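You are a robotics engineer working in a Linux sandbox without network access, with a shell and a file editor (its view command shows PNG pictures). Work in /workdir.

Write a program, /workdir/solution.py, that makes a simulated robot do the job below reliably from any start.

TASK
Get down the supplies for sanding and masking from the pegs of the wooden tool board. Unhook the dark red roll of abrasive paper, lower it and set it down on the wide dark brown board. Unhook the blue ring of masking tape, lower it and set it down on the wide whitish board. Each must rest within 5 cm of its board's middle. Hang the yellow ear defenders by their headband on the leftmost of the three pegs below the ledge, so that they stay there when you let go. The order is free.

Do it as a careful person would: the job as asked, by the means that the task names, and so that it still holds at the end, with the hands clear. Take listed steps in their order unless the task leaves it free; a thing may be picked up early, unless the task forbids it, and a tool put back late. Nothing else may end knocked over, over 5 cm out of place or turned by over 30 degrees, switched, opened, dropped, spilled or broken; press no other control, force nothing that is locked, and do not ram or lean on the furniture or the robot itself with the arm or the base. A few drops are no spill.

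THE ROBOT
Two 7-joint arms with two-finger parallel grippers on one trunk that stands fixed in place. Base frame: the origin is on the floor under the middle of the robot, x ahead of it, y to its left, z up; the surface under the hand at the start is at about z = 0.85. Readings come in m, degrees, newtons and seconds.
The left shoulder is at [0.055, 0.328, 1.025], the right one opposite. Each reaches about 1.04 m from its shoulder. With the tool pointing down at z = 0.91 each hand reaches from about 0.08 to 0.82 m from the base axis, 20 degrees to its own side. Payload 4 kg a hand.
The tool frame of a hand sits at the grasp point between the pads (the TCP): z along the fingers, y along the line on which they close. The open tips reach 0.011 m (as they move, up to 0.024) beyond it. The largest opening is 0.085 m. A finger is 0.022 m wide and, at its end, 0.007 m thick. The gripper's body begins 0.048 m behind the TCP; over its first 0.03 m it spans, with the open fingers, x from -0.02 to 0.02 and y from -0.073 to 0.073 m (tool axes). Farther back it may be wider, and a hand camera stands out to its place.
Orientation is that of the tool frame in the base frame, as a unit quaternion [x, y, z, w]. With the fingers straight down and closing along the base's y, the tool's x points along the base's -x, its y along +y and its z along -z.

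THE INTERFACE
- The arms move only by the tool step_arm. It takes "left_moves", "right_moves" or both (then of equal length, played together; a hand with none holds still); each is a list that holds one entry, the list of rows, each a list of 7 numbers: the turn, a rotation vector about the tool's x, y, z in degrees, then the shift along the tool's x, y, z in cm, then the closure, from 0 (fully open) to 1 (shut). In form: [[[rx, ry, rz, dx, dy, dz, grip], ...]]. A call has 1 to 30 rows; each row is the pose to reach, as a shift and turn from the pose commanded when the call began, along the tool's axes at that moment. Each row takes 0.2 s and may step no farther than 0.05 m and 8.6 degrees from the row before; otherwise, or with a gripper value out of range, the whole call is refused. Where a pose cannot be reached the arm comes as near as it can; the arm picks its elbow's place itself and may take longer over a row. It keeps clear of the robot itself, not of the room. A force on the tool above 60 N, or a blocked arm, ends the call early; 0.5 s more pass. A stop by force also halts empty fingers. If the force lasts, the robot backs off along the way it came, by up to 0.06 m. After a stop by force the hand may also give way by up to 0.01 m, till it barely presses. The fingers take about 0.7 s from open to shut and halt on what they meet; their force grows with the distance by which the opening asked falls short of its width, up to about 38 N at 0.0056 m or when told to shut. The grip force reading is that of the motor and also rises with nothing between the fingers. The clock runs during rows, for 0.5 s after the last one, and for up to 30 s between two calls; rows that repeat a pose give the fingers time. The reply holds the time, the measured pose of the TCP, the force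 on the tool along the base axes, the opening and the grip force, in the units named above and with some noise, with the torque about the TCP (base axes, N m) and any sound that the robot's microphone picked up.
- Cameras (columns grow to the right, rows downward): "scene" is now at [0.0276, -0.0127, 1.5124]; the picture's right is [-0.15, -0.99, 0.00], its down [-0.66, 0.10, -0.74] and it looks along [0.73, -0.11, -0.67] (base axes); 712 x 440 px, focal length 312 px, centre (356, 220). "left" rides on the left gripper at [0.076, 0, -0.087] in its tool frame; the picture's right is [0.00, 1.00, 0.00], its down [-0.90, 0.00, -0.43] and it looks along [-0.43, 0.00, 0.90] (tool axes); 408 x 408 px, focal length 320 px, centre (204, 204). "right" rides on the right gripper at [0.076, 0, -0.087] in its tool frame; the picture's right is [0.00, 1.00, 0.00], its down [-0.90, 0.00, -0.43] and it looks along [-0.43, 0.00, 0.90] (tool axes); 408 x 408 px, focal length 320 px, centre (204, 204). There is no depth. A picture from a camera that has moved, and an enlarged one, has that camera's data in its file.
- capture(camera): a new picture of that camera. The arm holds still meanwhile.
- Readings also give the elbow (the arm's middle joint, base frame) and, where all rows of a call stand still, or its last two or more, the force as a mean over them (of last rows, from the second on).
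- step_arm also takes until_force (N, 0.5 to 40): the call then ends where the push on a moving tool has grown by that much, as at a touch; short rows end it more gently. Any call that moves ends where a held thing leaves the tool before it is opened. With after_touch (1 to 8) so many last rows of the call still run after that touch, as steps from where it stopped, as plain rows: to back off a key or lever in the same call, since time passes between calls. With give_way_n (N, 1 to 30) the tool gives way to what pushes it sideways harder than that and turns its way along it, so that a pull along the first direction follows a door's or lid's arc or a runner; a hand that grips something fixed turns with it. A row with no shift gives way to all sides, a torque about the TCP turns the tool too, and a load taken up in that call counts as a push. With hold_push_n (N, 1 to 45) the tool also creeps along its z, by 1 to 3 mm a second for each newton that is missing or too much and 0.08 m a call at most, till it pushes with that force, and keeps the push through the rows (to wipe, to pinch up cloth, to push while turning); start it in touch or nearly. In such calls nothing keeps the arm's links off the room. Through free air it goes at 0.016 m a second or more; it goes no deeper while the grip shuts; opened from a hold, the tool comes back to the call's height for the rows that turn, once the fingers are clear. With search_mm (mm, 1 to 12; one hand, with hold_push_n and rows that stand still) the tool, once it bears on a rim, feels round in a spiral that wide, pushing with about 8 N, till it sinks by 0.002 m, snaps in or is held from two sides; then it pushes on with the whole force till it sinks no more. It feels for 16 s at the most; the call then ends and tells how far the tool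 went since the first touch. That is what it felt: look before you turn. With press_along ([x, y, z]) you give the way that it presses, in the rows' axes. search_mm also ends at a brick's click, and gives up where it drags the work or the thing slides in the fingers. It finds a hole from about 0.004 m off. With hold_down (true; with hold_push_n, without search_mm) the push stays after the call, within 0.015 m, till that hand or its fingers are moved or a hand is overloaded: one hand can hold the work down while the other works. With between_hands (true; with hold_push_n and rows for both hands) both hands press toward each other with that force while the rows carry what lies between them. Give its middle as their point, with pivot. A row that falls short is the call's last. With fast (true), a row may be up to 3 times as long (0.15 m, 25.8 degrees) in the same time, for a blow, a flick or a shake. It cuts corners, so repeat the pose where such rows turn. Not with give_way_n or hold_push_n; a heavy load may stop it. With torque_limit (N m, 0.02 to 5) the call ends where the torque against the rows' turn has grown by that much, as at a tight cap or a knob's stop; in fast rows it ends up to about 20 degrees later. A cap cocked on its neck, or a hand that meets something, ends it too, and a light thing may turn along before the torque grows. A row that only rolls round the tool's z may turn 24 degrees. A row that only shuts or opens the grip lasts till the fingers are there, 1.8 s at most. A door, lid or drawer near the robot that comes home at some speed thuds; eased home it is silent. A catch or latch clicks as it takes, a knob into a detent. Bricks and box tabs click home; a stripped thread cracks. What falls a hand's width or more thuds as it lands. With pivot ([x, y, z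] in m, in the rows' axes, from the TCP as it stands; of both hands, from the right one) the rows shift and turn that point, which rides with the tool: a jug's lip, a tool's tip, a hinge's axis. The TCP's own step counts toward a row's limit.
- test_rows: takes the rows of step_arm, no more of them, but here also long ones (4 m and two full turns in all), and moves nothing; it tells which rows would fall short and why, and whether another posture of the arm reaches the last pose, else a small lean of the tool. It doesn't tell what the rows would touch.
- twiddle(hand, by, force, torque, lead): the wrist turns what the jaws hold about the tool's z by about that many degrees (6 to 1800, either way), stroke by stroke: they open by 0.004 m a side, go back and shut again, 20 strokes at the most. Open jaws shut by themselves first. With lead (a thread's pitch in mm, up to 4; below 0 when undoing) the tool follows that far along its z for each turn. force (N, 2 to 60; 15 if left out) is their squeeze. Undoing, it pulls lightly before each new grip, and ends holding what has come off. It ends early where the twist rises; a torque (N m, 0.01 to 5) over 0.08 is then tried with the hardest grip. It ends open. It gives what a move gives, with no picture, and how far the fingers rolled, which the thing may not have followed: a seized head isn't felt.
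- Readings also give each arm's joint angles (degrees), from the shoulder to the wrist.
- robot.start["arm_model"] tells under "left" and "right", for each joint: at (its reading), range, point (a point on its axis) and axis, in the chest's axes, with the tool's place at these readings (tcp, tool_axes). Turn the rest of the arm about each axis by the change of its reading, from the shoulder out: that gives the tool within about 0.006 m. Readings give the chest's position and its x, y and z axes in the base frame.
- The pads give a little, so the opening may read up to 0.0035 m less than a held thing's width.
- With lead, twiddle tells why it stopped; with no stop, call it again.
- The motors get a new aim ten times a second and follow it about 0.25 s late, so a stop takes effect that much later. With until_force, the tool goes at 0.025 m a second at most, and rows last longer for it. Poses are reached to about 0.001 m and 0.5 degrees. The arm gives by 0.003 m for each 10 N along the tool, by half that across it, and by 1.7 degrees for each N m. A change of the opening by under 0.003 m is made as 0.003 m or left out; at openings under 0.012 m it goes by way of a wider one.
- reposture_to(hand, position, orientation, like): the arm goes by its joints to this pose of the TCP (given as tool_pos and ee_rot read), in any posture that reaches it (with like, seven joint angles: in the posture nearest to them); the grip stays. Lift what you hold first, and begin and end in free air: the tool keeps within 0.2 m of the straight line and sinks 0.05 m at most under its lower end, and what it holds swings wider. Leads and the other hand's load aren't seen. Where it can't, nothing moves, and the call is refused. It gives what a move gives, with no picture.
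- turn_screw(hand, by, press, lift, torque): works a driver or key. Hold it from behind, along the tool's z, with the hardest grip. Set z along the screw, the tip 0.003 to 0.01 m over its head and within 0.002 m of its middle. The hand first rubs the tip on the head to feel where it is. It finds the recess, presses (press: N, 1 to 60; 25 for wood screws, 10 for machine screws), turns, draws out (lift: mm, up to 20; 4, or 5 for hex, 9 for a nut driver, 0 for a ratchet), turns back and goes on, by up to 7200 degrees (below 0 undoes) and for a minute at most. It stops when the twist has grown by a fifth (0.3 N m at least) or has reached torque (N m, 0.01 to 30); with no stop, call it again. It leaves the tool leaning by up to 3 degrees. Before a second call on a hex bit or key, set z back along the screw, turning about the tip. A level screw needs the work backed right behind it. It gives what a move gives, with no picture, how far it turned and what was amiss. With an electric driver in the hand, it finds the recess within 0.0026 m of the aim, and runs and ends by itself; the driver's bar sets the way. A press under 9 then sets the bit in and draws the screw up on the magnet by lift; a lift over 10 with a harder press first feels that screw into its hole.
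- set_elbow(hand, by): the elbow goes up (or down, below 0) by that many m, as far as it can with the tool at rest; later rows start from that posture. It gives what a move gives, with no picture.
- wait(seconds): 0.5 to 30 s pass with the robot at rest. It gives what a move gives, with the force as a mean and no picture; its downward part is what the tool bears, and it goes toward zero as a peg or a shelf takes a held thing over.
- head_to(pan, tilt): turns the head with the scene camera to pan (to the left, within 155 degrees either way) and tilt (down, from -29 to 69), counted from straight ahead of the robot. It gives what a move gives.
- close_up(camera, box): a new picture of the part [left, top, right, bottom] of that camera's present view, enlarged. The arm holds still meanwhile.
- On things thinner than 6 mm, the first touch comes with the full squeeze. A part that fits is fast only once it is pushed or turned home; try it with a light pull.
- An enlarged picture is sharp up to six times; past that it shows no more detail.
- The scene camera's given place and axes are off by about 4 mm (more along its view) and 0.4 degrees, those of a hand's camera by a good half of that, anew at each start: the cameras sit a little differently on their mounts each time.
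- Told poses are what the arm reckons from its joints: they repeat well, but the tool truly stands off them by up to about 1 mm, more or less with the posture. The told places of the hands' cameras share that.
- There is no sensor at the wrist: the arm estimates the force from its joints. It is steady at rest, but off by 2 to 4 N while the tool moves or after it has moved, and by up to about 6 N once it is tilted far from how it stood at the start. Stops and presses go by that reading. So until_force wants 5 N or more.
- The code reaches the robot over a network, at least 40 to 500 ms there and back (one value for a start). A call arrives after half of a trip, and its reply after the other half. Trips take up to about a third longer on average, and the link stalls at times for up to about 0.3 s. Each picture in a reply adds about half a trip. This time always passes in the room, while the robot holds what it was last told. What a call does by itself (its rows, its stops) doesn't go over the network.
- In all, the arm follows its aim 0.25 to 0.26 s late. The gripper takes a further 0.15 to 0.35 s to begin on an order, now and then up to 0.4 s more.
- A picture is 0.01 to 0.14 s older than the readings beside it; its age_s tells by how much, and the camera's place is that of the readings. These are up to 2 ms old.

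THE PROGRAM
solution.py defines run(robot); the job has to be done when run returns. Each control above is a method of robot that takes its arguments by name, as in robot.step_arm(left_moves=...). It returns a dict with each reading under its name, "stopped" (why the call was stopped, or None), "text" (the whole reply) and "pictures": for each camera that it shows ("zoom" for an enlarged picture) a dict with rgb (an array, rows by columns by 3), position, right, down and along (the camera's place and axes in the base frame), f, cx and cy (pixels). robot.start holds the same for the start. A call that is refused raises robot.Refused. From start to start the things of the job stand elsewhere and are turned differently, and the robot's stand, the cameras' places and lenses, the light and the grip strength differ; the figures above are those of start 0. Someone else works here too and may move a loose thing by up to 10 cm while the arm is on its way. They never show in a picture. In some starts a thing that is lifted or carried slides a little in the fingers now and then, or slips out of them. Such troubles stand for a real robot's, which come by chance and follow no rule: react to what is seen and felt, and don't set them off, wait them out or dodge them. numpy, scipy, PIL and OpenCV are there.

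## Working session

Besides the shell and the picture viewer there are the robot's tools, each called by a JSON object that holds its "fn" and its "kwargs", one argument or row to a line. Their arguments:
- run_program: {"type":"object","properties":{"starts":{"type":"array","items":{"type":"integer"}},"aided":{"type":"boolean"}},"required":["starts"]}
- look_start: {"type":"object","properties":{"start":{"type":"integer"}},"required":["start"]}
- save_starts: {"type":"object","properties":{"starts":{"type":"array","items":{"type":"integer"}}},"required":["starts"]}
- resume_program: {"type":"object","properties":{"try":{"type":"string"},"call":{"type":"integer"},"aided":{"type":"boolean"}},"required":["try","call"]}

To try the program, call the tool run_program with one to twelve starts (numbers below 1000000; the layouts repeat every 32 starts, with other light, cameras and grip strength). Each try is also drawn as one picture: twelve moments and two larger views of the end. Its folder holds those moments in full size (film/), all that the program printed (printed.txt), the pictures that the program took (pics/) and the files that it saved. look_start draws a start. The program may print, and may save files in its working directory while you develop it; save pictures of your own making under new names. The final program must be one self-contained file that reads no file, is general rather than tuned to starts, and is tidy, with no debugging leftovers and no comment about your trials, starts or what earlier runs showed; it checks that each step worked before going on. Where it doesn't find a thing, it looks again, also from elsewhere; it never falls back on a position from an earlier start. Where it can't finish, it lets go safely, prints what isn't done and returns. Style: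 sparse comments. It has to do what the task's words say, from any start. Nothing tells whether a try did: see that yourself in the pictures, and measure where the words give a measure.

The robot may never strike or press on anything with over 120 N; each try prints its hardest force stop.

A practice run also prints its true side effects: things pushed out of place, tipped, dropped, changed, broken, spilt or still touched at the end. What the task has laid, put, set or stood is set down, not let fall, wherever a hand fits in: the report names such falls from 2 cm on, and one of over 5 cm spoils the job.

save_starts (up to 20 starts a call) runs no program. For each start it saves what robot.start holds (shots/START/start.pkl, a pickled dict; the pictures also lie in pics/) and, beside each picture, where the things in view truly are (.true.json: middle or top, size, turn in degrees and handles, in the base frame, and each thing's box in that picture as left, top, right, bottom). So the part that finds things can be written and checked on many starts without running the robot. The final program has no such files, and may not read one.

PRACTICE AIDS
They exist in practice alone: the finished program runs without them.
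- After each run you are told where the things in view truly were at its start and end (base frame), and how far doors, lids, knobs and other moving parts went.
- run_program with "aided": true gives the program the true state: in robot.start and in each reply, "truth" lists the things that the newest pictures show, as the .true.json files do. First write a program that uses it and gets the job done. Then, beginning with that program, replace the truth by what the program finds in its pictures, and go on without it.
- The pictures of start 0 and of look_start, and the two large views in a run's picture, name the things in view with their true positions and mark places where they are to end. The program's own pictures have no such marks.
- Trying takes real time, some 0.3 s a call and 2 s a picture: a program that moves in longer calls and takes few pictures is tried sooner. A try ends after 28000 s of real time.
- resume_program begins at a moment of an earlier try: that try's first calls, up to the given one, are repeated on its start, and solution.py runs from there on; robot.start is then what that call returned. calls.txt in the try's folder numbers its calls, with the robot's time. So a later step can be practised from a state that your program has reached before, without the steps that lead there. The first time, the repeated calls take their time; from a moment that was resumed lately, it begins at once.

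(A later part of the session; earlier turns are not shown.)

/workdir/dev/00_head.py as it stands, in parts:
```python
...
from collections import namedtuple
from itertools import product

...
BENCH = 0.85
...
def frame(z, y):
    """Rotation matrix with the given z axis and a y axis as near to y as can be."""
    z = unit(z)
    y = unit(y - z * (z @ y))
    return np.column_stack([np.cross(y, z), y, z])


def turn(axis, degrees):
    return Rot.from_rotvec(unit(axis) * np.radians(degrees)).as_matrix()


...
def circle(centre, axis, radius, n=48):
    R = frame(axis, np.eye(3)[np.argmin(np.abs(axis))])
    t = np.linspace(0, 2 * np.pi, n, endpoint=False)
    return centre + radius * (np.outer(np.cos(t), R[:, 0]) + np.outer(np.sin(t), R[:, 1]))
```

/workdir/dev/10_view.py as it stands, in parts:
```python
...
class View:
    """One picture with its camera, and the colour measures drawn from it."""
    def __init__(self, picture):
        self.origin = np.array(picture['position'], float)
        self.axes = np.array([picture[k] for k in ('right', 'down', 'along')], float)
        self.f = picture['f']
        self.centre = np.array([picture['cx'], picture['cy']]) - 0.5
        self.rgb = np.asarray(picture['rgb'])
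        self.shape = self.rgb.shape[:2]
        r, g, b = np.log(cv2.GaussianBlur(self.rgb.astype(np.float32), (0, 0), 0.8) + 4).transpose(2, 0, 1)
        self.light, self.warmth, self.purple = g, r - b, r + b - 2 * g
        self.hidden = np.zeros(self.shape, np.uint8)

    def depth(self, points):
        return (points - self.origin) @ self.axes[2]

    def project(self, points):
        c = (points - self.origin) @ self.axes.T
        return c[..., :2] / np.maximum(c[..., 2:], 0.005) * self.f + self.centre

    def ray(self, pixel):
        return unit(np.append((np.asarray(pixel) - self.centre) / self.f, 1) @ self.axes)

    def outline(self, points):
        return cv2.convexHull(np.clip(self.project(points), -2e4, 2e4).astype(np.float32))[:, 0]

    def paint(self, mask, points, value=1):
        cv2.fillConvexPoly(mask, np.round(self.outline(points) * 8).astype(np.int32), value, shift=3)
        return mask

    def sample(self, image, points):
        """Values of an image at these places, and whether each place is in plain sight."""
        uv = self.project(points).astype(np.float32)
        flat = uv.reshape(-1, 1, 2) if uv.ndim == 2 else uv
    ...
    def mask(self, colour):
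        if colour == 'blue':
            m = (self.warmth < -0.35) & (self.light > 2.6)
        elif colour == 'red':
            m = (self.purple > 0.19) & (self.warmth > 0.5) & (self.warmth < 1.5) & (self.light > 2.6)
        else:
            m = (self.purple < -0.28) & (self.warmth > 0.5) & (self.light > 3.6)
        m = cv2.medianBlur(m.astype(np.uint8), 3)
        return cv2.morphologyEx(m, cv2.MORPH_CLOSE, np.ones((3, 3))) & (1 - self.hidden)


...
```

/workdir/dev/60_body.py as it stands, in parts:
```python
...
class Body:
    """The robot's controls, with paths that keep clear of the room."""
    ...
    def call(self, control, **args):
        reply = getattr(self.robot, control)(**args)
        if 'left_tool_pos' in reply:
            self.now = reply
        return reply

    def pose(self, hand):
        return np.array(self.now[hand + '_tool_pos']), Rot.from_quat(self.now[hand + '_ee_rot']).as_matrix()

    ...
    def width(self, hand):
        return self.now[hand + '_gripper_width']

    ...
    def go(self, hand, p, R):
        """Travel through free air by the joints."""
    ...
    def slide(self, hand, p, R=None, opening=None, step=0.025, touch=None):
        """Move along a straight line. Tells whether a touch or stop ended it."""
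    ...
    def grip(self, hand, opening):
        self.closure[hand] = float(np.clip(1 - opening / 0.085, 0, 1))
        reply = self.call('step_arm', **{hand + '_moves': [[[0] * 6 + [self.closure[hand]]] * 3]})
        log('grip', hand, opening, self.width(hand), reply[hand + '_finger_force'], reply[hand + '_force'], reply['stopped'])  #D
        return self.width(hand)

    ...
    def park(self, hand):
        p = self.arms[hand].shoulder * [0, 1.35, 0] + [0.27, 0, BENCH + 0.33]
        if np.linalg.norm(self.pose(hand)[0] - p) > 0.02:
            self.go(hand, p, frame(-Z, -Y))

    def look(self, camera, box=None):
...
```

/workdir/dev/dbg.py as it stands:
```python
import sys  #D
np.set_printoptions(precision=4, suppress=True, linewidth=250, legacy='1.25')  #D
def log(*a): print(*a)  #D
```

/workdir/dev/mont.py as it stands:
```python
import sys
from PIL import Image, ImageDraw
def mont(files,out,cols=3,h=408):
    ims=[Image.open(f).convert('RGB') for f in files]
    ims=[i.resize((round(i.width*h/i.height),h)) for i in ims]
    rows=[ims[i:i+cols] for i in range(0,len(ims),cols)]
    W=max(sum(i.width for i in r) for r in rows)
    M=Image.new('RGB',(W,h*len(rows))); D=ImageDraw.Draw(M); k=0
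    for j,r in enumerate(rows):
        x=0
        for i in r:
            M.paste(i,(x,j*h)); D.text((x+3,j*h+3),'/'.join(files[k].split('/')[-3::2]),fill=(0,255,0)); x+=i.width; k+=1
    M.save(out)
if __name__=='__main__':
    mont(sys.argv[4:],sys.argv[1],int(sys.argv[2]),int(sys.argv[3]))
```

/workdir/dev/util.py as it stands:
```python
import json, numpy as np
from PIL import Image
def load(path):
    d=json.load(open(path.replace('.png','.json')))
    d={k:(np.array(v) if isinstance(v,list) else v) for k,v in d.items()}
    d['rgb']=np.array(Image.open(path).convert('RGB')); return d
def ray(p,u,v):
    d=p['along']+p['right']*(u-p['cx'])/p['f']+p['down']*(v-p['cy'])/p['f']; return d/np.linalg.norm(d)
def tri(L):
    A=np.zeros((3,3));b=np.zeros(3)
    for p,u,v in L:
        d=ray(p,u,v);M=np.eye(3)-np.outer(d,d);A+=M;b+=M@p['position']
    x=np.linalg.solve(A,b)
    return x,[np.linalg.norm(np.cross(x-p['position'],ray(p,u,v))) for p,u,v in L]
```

View /workdir/tmp/a.png

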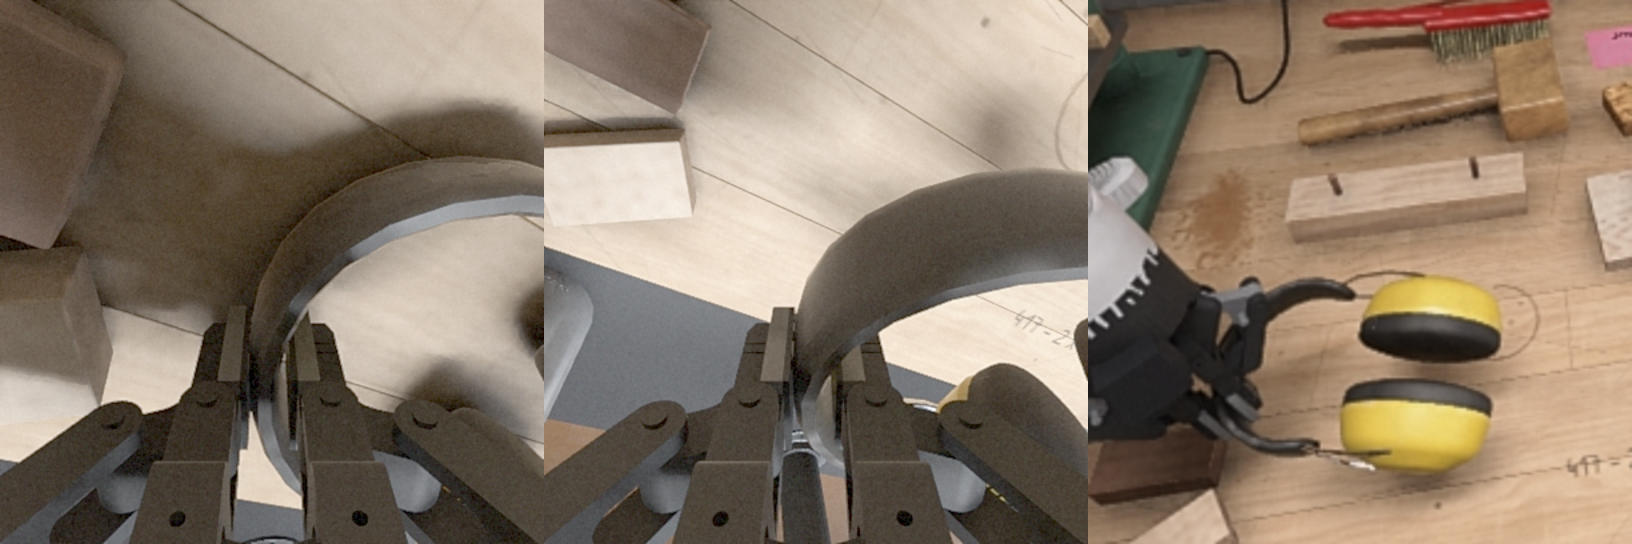

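```bash
cd /workdir; cat > dev/exp1.py <<'EOF'
def run(robot):
    b=Body(robot); h='left'; b.peg=peg=np.array([.922,0,1.227]); b.closure[h]=.53
    def obj(T):
        Ry=turn(Z,T['yaw'])@turn(X,-11)
        o=np.array(T['centre'])+turn(Z,T['yaw'])@Y*.04; o[2]=BENCH+.027
        return o,Ry
    def truth():
        return [t for t in b.call('capture',camera=h)['truth'] if t['name']=='ear defenders'][0]
    def grasp(s,al,dz):
        rad=turn(Z,-s*al)@Y
        G=frame(-Z,rad)
        if G[:,0]@(Y-rad)<0: G=frame(-Z,-rad)
        return rad*.052+Z*dz,G
    for al,dz in ((40,.020),(40,.016),(55,.014),(40,.013)):
        o,E=obj(truth()); g,G=grasp(-1,al,dz)
        b.slide(h,o+E@(g+Z*.04),E@G,opening=.04)
        b.slide(h,o+E@g,E@G)
        b.grip(h,0)
        b.slide(h,o+E@g+Z*.08,step=.012); b.call('wait',seconds=2); print('RESULT',al,dz,b.width(h),truth())
        if dz==.013: break
        b.slide(h,o+E@g,step=.012); b.grip(h,.04); b.slide(h,o+E@(g+Z*.05),E@G)
    b.slide(h,o+E@g+Z*.16,step=.012)
    H=frame(-X,Z); ho=peg+[.028,0,.005-.05]; t=ho+H@g
    b.load[h]=np.array([[*G.T@(np.array(x)-g),.055] for x in([.03,-.083,0],[-.03,-.083,0],[0,0,0])])
    for back in (.13,.17,.21,.26,.32):
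        try:
            b.go(h,t+[-back,0,.022],H@G); print('OK',back); break
        except Trouble as e: print(back,e)
    b.look(h); b.look('scene')
    b.slide(h,t+[-.07,0,.022],H@G); print(truth())
    b.slide(h,t+[0,0,.022],H@G,touch=8); print(truth())
    b.slide(h,t+[0,0,-.008],H@G,touch=5,step=.004); print(truth())
    b.load[h]=None
    b.grip(h,.026); print(truth())
    b.slide(h,b.pose(h)[0]-X*.06,step=.008); print(truth())
    b.slide(h,peg+[-.16,0,-.05],frame(X,-Y),opening=.085); print(truth())
    b.call('wait',seconds=3); print(truth())
    b.park(h); b.look('scene');b.look('scene',[260,40,400,160])
EOF
cat dev/00_head.py dev/dbg.py dev/10_view.py dev/20_ring.py dev/50_arm.py dev/60_body.py dev/exp1.py > solution.py
```

```text
(no output)
```

{"fn": "resume_program", "kwargs": {
  "try": "runs/005_start0",
  "call": 83,
  "aided": true
}}

```text
start 0: the program ran to its end; ended at 247 s after 70 calls; force stops 0; side effects: none; picture: runs/006_start0/film.png
truly, at the start (base frame, m): abrasive roll middle [0.92, -0.25, 1.207], turned -78.0 degrees; walnut board middle [0.491, -0.449, 0.861], turned 93.0 degrees; masking tape middle [0.922, 0.0, 1.194], turned -103.0 degrees; ash board middle [0.521, -0.177, 0.86], turned -86.0 degrees; ear defenders middle [0.316, 0.128, 0.891], turned -11.0 degrees; left peg top [0.96, 0.0, 1.229], turned -90.0 degrees; walnut offcut middle [0.33, 0.32, 0.862], turned -90.0 degrees; walnut block middle [0.43, 0.38, 0.867], turned -96.0 degrees; drill guard middle [0.602, 0.502, 1.189], turned to 0.0 degrees (shut 0.0, open 100.0); ash offcut middle [0.265, 0.29, 0.862], turned -60.0 degrees; drill chuck middle [0.65, 0.5, 1.192], turned to 0.0 degrees (shut 0.0, open 360.0); ash block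 middle [0.45, 0.52, 0.867], turned -82.0 degrees; left dowel middle [0.57, 0.2, 0.898], slid to 0.0 (shut 0.0, open 0.014); drill quill middle [0.65, 0.5, 1.284], slid to -0.0 (shut 0.0, open 0.06); dowelled rail middle [0.57, 0.13, 0.87], turned -90.0 degrees; drill feed lever middle [0.674, 0.422, 1.376], turned to -0.0 degrees (shut 0.0, open 100.0)
truly, at the end (base frame, m): abrasive roll middle [0.49, -0.449, 0.89], turned -99.0 degrees; walnut board middle [0.491, -0.449, 0.861], turned 93.0 degrees; masking tape middle [0.521, -0.177, 0.882], turned -73.0 degrees; ash board middle [0.521, -0.177, 0.86], turned -86.0 degrees; ear defenders middle [0.93, 0.0, 1.144], turned -93.0 degrees; left peg top [0.96, 0.0, 1.229], turned -90.0 degrees; drill guard middle [0.602, 0.502, 1.189], turned to 0.0 degrees (shut 0.0, open 100.0); walnut offcut middle [0.33, 0.32, 0.862], turned -90.0 degrees; ash offcut middle [0.265, 0.29, 0.862], turned -60.0 degrees; walnut block middle [0.43, 0.38, 0.867], turned -96.0 degrees; ash block middle [0.45, 0.52, 0.867], turned -82.0 degrees; drill chuck middle [0.65, 0.5, 1.192], turned to 0.0 degrees (shut 0.0, open 360.0); drill quill middle [0.65, 0.5, 1.284], slid to -0.0 (shut 0.0, open 0.06)
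truly, parts that move: drill guard turns from 0 (shut) to 100 (open) degrees: 0 at the start, 0 to 0 on the way, 0 at the end; drill chuck turns from 0 (shut) to 360 (open) degrees: 0 at the start, 0 to 0 on the way, 0 at the end; left dowel slides from 0 (shut) to 14 (open) mm: 0 at the start, 0 to 0 on the way, 0 at the end; drill quill slides from 0 (shut) to 60 (open) mm: -0 at the start, -0 to -0 on the way, -0 at the end; drill feed lever turns from 0 (shut) to 100 (open) degrees: -0 at the start, -0 to -0 on the way, -0 at the end; middle bench drawer slides from 0 (shut) to 360 (open) mm: 0 at the start, 0 to 0 on the way, 0 at the end; left bench drawer slides from 0 (shut) to 360 (open) mm: 0 at the start, 0 to 0 on the way, 0 at the end
5, -0.53] w 0.0112 t 214.9 None {}
{'name': 'ear defenders', 'centre': [0.873, 0.002, 1.163], 'size': [0.126, 0.191, 0.082], 'yaw': -90.0, 'tilt': 101, 'foot_top_z': [1.059, 1.266], 'handles': [[0.879, -0.001, 1.255]]}
slide left [0.937  0.0334 1.2438] at [0.9361 0.0332 1.2442] F [-1.4, 2.1, -2.9] M [0.18, 0.02, -0.27] w 0.0112 t 218.8 None {}
{'name': 'ear defenders', 'centre': [0.937, 0.004, 1.162], 'size': [0.126, 0.191, 0.082], 'yaw': -93.0, 'tilt': 103, 'foot_top_z': [1.059, 1.266], 'handles': [[0.941, 0.002, 1.255]]}
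slide left [0.937  0.0334 1.2138] at [0.9367 0.0341 1.2265] F [-1.0, 3.0, 0.3] M [0.23, 0.17, -0.46] w 0.0112 t 221.5 stopped in row 8 (left hand): the force on the tool changed by as much as was asked; the commanded pose now lies on the row's line, as far along as the tool got {'stopped in row 8 (left hand)': "the force on the tool changed by as much as was asked; the commanded pose now lies on the row's line, as far along as the tool got"}
{'name': 'ear defenders', 'centre': [0.938, 0.005, 1.145], 'size': [0.126, 0.191, 0.082], 'yaw': -93.0, 'tilt': 103, 'foot_top_z': [1.041, 1.248], 'handles': [[0.941, 0.003, 1.237]]}
grip left 0.026 0.0265 0.0 [-1.2, 2.8, 0.9] None
{'name': 'ear defenders', 'centre': [0.932, 0.004, 1.144], 'size': [0.126, 0.191, 0.082], 'yaw': -93.0, 'tilt': 99, 'foot_top_z': [1.043, 1.245], 'handles': [[0.942, 0.002, 1.237]]}
slide left [0.8764 0.033  1.2263] at [0.8764 0.0331 1.2259] F [-0.5, 1.6, -0.9] M [0.26, 0.05, -0.2] w 0.0265 t 226.5 None {}
{'name': 'ear defenders', 'centre': [0.929, 0.001, 1.144], 'size': [0.126, 0.191, 0.082], 'yaw': -93.0, 'tilt': 97, 'foot_top_z': [1.042, 1.246], 'handles': [[0.942, 0.003, 1.236]]}
slide left [0.762 0.    1.177] at [ 0.7625 -0.0009  1.1773] F [-2.4, 1.8, -2.0] M [0.22, -0.15, -0.13] w 0.0853 t 229.9 None {}
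{'name': 'ear defenders', 'centre': [0.93, 0.0, 1.144], 'size': [0.126, 0.191, 0.082], 'yaw': -93.0, 'tilt': 98, 'foot_top_z': [1.042, 1.246], 'handles': [[0.942, 0.003, 1.236]]}
{'name': 'ear defenders', 'centre': [0.93, 0.0, 1.144], 'size': [0.126, 0.191, 0.082], 'yaw': -93.0, 'tilt': 98, 'foot_top_z': [1.042, 1.246], 'handles': [[0.942, 0.003, 1.236]]}
go left [0.3009 0.265  1.3049] q [  2. -16.  -9.  73.  -1. 104.   2.] got [  2.8 -15.8  -8.4  73.   -1.1 104.1   1.9] F [1.0, 0.6, 0.5] w 0.0853 t 243.7 None
go left [0.27   0.4455 1.18  ] q [-29. -10.  -0.  91.  -0.  99.  29.] got [-27.9  -9.7   1.   90.6   0.2  99.1  29. ] F [0.1, -0.7, 0.7] w 0.0853 t 246.2 None
```

```bash
cd /workdir; grep -E "RESULT|refused|OK|^go|^0\.|^grip" runs/006_start0/printed.txt | sed "s/'name': 'ear defenders', //; s/'size': \[0.126, 0.191, 0.082\], //" | cut -c1-220;  P=runs/006_start0/pics; python3 dev/mont.py tmp/b.png 6 260 $(ls $P/*.png| sort | tail -17)
```

```text
grip left 0 0.0116 37.7 [0.4, 2.7, 1.0] None
RESULT 40 0.02 0.0116 {'centre': [0.312, 0.129, 0.969], 'yaw': -12.0, 'tilt': 2, 'foot_top_z': [0.923, 1.015], 'handles': [[0.332, 0.218, 0.948]]}
grip left 0.04 0.0401 0.1 [0.9, 1.6, 0.5] None
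grip left 0 0.0116 37.2 [1.0, 2.1, -0.4] None
RESULT 40 0.016 0.0112 {'centre': [0.309, 0.135, 0.971], 'yaw': -13.0, 'tilt': 0, 'foot_top_z': [0.929, 1.013], 'handles': [[0.33, 0.222, 0.947]]}
grip left 0.04 0.0405 0.1 [-1.2, 0.8, 1.6] None
grip left 0 0.0119 37.0 [-0.3, 2.4, 0.2] None
RESULT 55 0.014 0.0119 {'centre': [0.319, 0.139, 0.969], 'yaw': -5.0, 'tilt': 1, 'foot_top_z': [0.926, 1.012], 'handles': [[0.326, 0.229, 0.946]]}
grip left 0.04 0.0401 0.1 [0.0, 2.4, 0.7] None
grip left 0 0.0116 37.5 [1.2, 3.9, -0.2] None
RESULT 40 0.013 0.0112 {'centre': [0.316, 0.142, 0.97], 'yaw': -5.0, 'tilt': 0, 'foot_top_z': [0.928, 1.012], 'handles': [[0.324, 0.232, 0.947]]}
refused it found no way there; nothing moved
refused it found no way there; nothing moved
refused it found no way there; nothing moved
refused it found no way there; nothing moved
go left [0.637  0.0252 1.2208] q [ 24.  11.   0.  89. -22.  24.  17.] got [ 19.8  11.4  -4.6  88.9 -20.4  23.   15.5] F [0.5, 1.8, -3.5] w 0.0112 t 203.1 None
refused it found no way there; nothing moved
0.13 the left arm finds no clear way
refused it found no way there; nothing moved
refused it found no way there; nothing moved
refused it found no way there; nothing moved
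refused it found no way there; nothing moved
go left [ 0.7254 -0.0222  1.3282] q [ 46.  20.  23.  79. -49.   2.  60.] got [ 45.4  19.3  22.4  79.6 -39.4   2.2  51.7] F [-0.2, 2.1, -2.4] w 0.0112 t 208.2 None
go left [0.767  0.0334 1.2438] q [ 31.  31.  -9.  86. -58. -48. 103.] got [ 32.2  31.1  -6.9  86.1 -57.5 -46.8 101.3] F [-1.7, 0.5, -4.9] w 0.0112 t 212.2 None
OK 0.17
grip left 0.026 0.0265 0.0 [-1.2, 2.8, 0.9] None
go left [0.3009 0.265  1.3049] q [  2. -16.  -9.  73.  -1. 104.   2.] got [  2.8 -15.8  -8.4  73.   -1.1 104.1   1.9] F [1.0, 0.6, 0.5] w 0.0853 t 243.7 None
go left [0.27   0.4455 1.18  ] q [-29. -10.  -0.  91.  -0.  99.  29.] got [-27.9  -9.7   1.   90.6   0.2  99.1  29. ] F [0.1, -0.7, 0.7] w 0.0853 t 246.2 None
```

View /workdir/tmp/b.png

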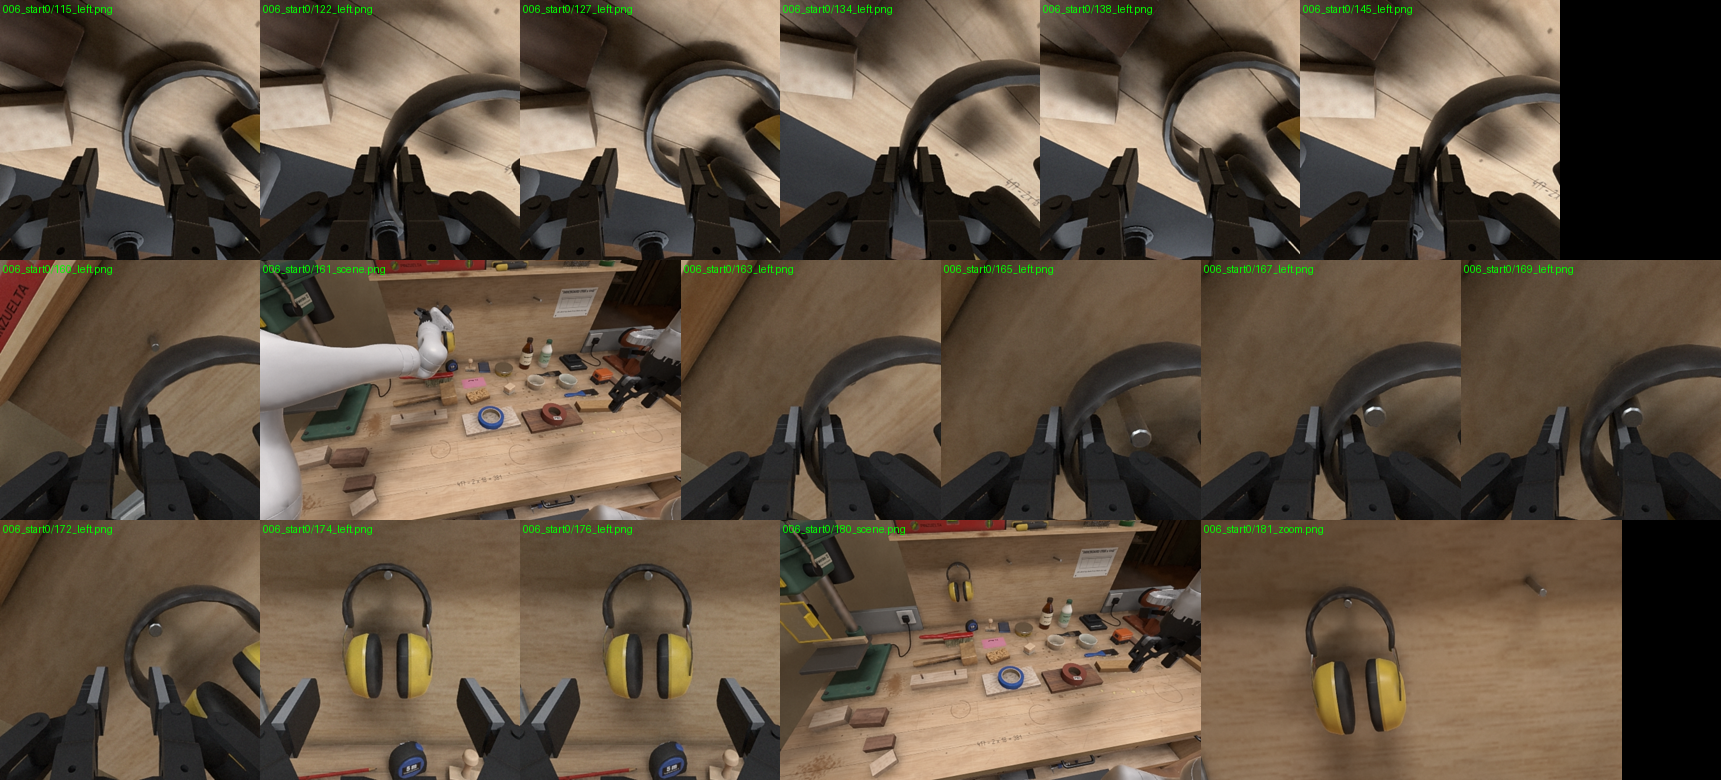

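```bash
cd /workdir; cat > dev/t_feat2.py <<'EOF'
import sys; sys.path.insert(0,'dev')
from util import load,Image
for f in ('00_head','10_view'): exec(open(f'dev/{f}.py').read())
def finger_blocks(w):
    tip=0.024-0.013*(w/0.085)**2.5; g=w/2
    def box(x,ys,zs): return np.array(list(product((-x,x),ys,zs)))
    out=[]
    for s in (1,-1):
        out+=[box(.0125,(s*(g-.002),s*(g+.009)),(tip+.001,tip-.04)),
              np.vstack([box(.010,(s*g,s*(g+.014)),(tip-.006,)),box(.016,(s*(g-.002),s*(g+.022)),(tip-.046,))]),
              np.vstack([box(.021,(s*(g-.004),s*(g+.016)),(tip-.04,)),box(.021,(s*.003,s*.03),(-.07,))]),
              np.vstack([box(.016,(s*g,s*(g+.038)),(tip-.05,)),box(.016,(s*.01,s*.073),(-.07,))])]
    return out
rows=[]
for n,w in [('005_start0/pics/028_right',.018),('005_start0/pics/066_right',.026),('005_start0/pics/070_right',.026),('005_start0/pics/093_left',.085),('005_start0/pics/099_left',.04),('006_start0/pics/160_left',.011),('005_start0/pics/085_left',.085)]:
    v=View(load('runs/'+n+'.png'))
    c,s=.9015,.4327
    y=v.axes[0]; z=c*v.axes[2]-s*v.axes[1]; R=np.column_stack([np.cross(y,z),y,z]); p=v.origin-R@[.076,0,-.087]
    m=np.zeros(v.shape,'u1')
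    for b in finger_blocks(w): v.paint(m,p+b@R.T)
    im=(255*(v.rgb/255)**.6).astype('u1'); cv2.drawContours(im,cv2.findContours(m,cv2.RETR_LIST,cv2.CHAIN_APPROX_NONE)[0],-1,(0,255,0),1)
    F=[im]+[cv2.applyColorMap(np.clip(x*255,0,255).astype('u1'),cv2.COLORMAP_TURBO)[...,::-1] for x in ((v.light-2.5)/3,(v.warmth+.1)/1.0,cv2.GaussianBlur(v.purple,(0,0),2)*2.5+.5)]
    rows.append(np.vstack(F))
Image.fromarray(np.hstack(rows)).resize((1750,1000)).save('tmp/a.png')
EOF
python3 dev/t_feat2.py
```

```text
(no output)
```

View /workdir/tmp/a.png

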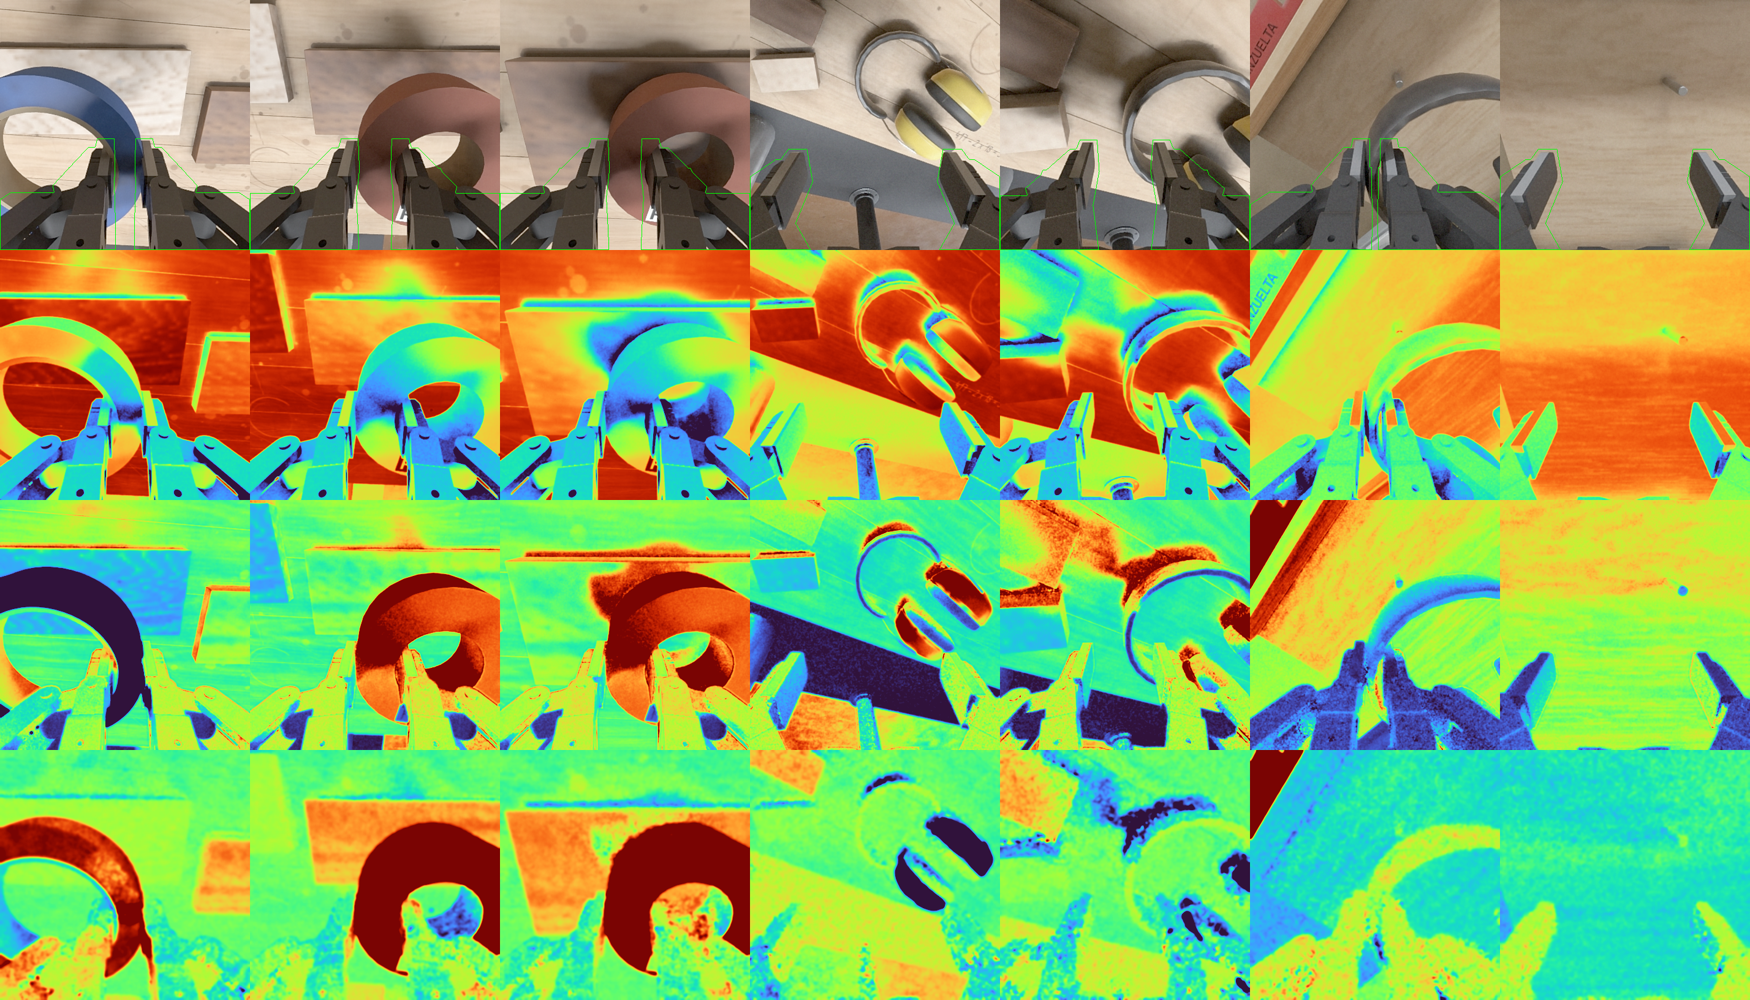

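```bash
cd /workdir; python3 - <<'EOF'
s=open('dev/10_view.py').read()
s=s.replace('''        self.hidden = np.zeros(self.shape, np.uint8)
''','''        self.hidden = np.zeros(self.shape, np.uint8)

    def off_wood(self, image):
        """A colour measure, counted from its usual value on the wood in this picture."""
        wood = (self.hidden == 0) & (self.warmth > 0.15) & (np.abs(self.purple) < 0.2) & (self.light > 4)
        return image - np.median(image[wood] if wood.sum() > 500 else image)

    @cached_property
    def tint(self):
        """Near 0 on wood, lit or shaded; well below 0 on black and on steel."""
        return self.off_wood(self.warmth + 0.28 * self.light)

    @cached_property
    def yellow(self):
        level = np.minimum((-0.22 - self.purple) / 0.08, (self.warmth + 0.28 * self.light - 1.85) / 0.1)
        return (np.clip(level, -1, 1) * (1 - self.hidden)).astype(np.float32)

    @cached_property
    def black(self):
        level = np.minimum((-0.19 - self.tint) / 0.1, (5.1 - self.light) / 0.2)
        return (np.clip(level, -1, 1) * (1 - self.hidden)).astype(np.float32)
''')
s=s.replace("m = (self.purple < -0.28) & (self.warmth > 0.5) & (self.light > 3.6)","m = self.yellow > 0")
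s+='''def finger_blocks(opening):
    """Convex blocks, in the tool frame, that cover the fingers and their links."""
    tip, g = finger_tip(opening), opening / 2

    def slab(x, y0, y1, *zs):
        return np.array(list(product((-x, x), (y0, y1), zs)))

    blocks = [slab(0.0125, g - 0.002, g + 0.009, tip + 0.001, tip - 0.04),
              np.vstack([slab(0.01, g, g + 0.014, tip - 0.006), slab(0.016, g - 0.002, g + 0.022, tip - 0.046)]),
              np.vstack([slab(0.021, g - 0.004, g + 0.016, tip - 0.04), slab(0.021, 0.003, 0.03, -0.07)]),
              np.vstack([slab(0.016, g, g + 0.04, tip - 0.04), slab(0.016, 0.01, 0.073, -0.07)])]
    return blocks + [b * [1, -1, 1] for b in blocks]


def finger_tip(opening):
    return 0.024 - 0.013 * (max(opening, 0) / 0.085) ** 2.5


'''
open('dev/10_view.py','w').write(s)
s=open('dev/00_head.py').read()
s=s.replace("from itertools","from functools import cached_property\nfrom itertools")
open('dev/00_head.py','w').write(s)
EOF
cat > dev/30_ear.py <<'EOF'
# ---------------------------------------------------------------- ear defenders

# Their own frame: origin in the middle of the headband's arc, y toward its crown, z across the band.
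BAND_RADIUS, BAND_HALF_WIDTH = 0.053, 0.016
CUP_DROP = 0.083
LYING_TILT, LYING_HEIGHT = 11.0, 0.027


def band_point(degrees, radius=BAND_RADIUS):
    return radius * np.array([np.sin(np.radians(degrees)), np.cos(np.radians(degrees)), 0])


def defender_pieces(P=None):
    """Convex pieces as (points, label): 1 is black, 2 is yellow."""
    rad,hw,th,end,drop,splay,a,b,x0,x1,x2,s0,s2,s3 = P if P is not None else (.053,.016,.003,105,.083,4,.05,.04,.01,.026,.06,.88,.87,.65)
    def section(degrees):
        half = hw * min(1, (end+30 - abs(degrees)) / 55)
        return [band_point(degrees, rad + r) + Z * z for r in (-th, th) for z in (-half, half)]

    def cup(*slices):
        rings = [circle(np.zeros(3), X, size, 16) * [1, a, b] + X * x for x, size in slices]
        return np.vstack(rings) @ turn(Z, splay).T - Y * drop

    steps = np.linspace(-end, end, 13)
    pieces = [(np.array(section(a) + section(b)), 1) for a, b in zip(steps, steps[1:])]
    for side in ([1, 1, 1], [-1, 1, 1]):
        pieces.append((cup((x0, s0), (x0+0.005, 0.97), (x1, 0.97)) * side, 1))
        pieces.append((cup((x1, 1), (x1+0.008, 1), (x2-.008, s2), (x2, s3)) * side, 2))
    return pieces


DEFENDERS = defender_pieces()


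def draw_defenders(view, origin, axes):
    image = np.zeros(view.shape, np.uint8)
    placed = [(origin + points @ axes.T, label) for points, label in DEFENDERS]
    for points, label in sorted(placed, key=lambda piece: -np.linalg.norm(piece[0].mean(0) - view.origin)):
        if view.depth(points).min() > 0.01:
            view.paint(image, points, label)
    return image


def defenders_score(views, origin, axes):
    """Area, in square centimetres, that has the colour this pose calls for, less the area that has not."""
    total = 0.0
    for view in views:
        image = draw_defenders(view, origin, axes)
        x, y, w, h = cv2.boundingRect(image)
        box = np.s_[y:y + h, x:x + w]
        agree = 2 * view.black[box][image[box] == 1].sum() + view.yellow[box][image[box] == 2].sum()
        total += agree * view.pixel_area
    return total


def defenders_match(view, origin, axes):
    """Share of their visible outline that has the right colour."""
    image = draw_defenders(view, origin, axes) * (1 - view.hidden)
    right = ((image == 1) & (view.black > 0)).sum() + ((image == 2) & (view.yellow > 0)).sum()
    return right / max((image > 0).sum(), 200)


def climb(score, steps, rounds=1):
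    """The offset from zero, searched in units of the given steps, with the highest score."""
    steps, x = np.asarray(steps, float), np.zeros(len(steps))
    for size in 0.5 ** np.arange(rounds):
        simplex = x + size * np.vstack([np.zeros(len(x)), np.eye(len(x))])
        x = minimize(lambda v: -score(v * steps), x, method='Nelder-Mead',
                     options={'initial_simplex': simplex, 'xatol': 0.03, 'fatol': 1e9, 'maxfev': 70 * len(x)}).x
    return x * steps


def lying(x, y, yaw):
    return np.array([x, y, BENCH + LYING_HEIGHT]), turn(Z, yaw) @ turn(X, -LYING_TILT)


EOF
cat > dev/util2.py <<'EOF'
import sys,time,pickle,glob; sys.path.insert(0,'dev')
from util import load,Image,json
def handview(f,w=.085):
    v=View(load(f))
    if 'left' in f or 'right' in f:
        c,s=.9015,.4327
        y=v.axes[0]; z=c*v.axes[2]-s*v.axes[1]; R=np.column_stack([np.cross(y,z),y,z]); p=v.origin-R@[.076,0,-.087]
        v.tool=(p,R)
        for b in finger_blocks(w): v.paint(v.hidden,p+b@R.T)
    return v
def overlay(v,img):
    im=(255*(v.rgb/255)**.7).astype('u1')
    for l,c in ((1,(0,255,0)),(2,(255,0,255))):
        cv2.drawContours(im,cv2.findContours((img==l).astype('u1'),cv2.RETR_LIST,cv2.CHAIN_APPROX_NONE)[0],-1,c,1)
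    return im
np.set_printoptions(precision=4,suppress=True,linewidth=200,legacy='1.25')
EOF
cat > dev/t_cal.py <<'EOF'
for f in ('00_head','10_view','20_ring','30_ear','util2'): exec(open(f'dev/{f}.py').read())
A=[('003_start0/pics/019_left',.085),('003_start0/pics/023_left',.085),('004_start0/pics/028_left',.085),('005_start0/pics/093_left',.085),('005_start0/pics/096_left',.04)]
B=[(f'004_start0/pics/{n}_left',.085) for n in('031','033','036','039')]
C=[('006_start0/pics/174_left',.085),('006_start0/pics/172_left',.027)]
sets=[[handview('runs/'+f+'.png',w) for f,w in S] for S in (A,B,C)]
def tp(x,y,a): 
    o=np.array([x,y,0])+turn(Z,a)@Y*.04; return [o[0],o[1],a]
poses=[np.array(tp(.316,.128,-11)),np.array(tp(.385,.124,-10))]
hang=np.zeros(6)
def hp(d): return np.array([.945,0,1.183])+d[:3], Rot.from_rotvec(d[3:]).as_matrix()@turn(Y,3)@frame(-X,Z)
for S in sets:
    for v in S: v.pixel_area=1e4*(np.linalg.norm(v.origin-(lying(*poses[0])[0] if S is not sets[2] else hp(hang)[0]))/v.f)**2
P=np.array((.053,.016,.003,105,.083,4,.05,.04,.01,.026,.06,.88,.87,.65,11,.027))
st=np.array((.001,.001,.001,4,.002,2,.002,.002,.002,.002,.002,.04,.04,.06,1,.002))
def setP(P):
    global DEFENDERS,LYING_TILT,LYING_HEIGHT
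    DEFENDERS=defender_pieces(P[:14]);LYING_TILT,LYING_HEIGHT=P[14:]
def tot(P):
    setP(P); return sum(defenders_score(sets[i],*lying(*poses[i])) for i in (0,1))+2*defenders_score(sets[2],*hp(hang))
for it in range(3):
    setP(P)
    for i in (0,1): poses[i]=poses[i]+climb(lambda d:defenders_score(sets[i],*lying(*(poses[i]+d))),[.003,.003,2])
    hang=hang+climb(lambda d:defenders_score(sets[2],*hp(hang+d)),[.003]*3+[.04]*3,2)
    P=P+climb(lambda d:tot(P+d),st); print(tot(P),P,poses,hang,flush=True)
T=[]
for S,po in zip(sets,[lying(*poses[0]),lying(*poses[1]),hp(hang)]):
    for v in S: T.append(overlay(v,draw_defenders(v,*po))); print(defenders_match(v,*po))
v=sets[0][4];T.append(np.dstack([v.yellow*127+127,v.black*127+127,v.black*0]).astype('u1'))
Image.fromarray(np.vstack([np.hstack(T[i:i+4]) for i in (0,4,8)])).save('tmp/a.png')
print(tp(.316,.128,-11),tp(.385,.124,-10))
EOF
time python3 dev/t_cal.py
```

```text
1962.8912563498757 [  0.0535   0.0166   0.0026 111.5078   0.0834   0.8783   0.0503   0.0405   0.0131   0.0274   0.0584   0.9077   0.8901   0.5639  10.544    0.0241] [array([  0.3247,   0.1647, -12.1843]), array([ 0.3921,  0.1609, -9.9773])] [-0.0036  0.0035  0.0017 -0.0189  0.0187 -0.0068]
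2000.8849259023602 [  0.0538   0.0162   0.0024 112.2653   0.0836   0.7737   0.0502   0.041    0.0133   0.0274   0.0589   0.9093   0.8762   0.5863  10.4299   0.0239] [array([  0.3236,   0.1642, -11.6153]), array([ 0.3918,  0.1613, -9.6286])] [-0.0026  0.0036  0.0013 -0.0234 -0.007  -0.0415]
2006.0400933421326 [  0.0538   0.0158   0.0024 112.268    0.0836   0.7317   0.0502   0.0412   0.0134   0.0274   0.0589   0.9038   0.8748   0.5853  10.2999   0.024 ] [array([  0.3236,   0.1642, -11.6153]), array([ 0.3918,  0.1613, -9.6286])] [-0.0029  0.0037  0.0012 -0.0267 -0.0191 -0.0446]
0.9221640934030879
0.9140659428708786
0.8975227404683569
0.9078079059131003
0.8632028279863937
0.920469489742241
0.8990438409114027
0.8240356261659746
0.9619898880462261
0.9537179882752237
0.9077925331996993
[0.3236323598150618, 0.16726508733790657, -11] [0.3919459271066772, 0.16339231012048833, -10]
real	0m9.361s
user	0m9.418s
sys	0m0.108s
```

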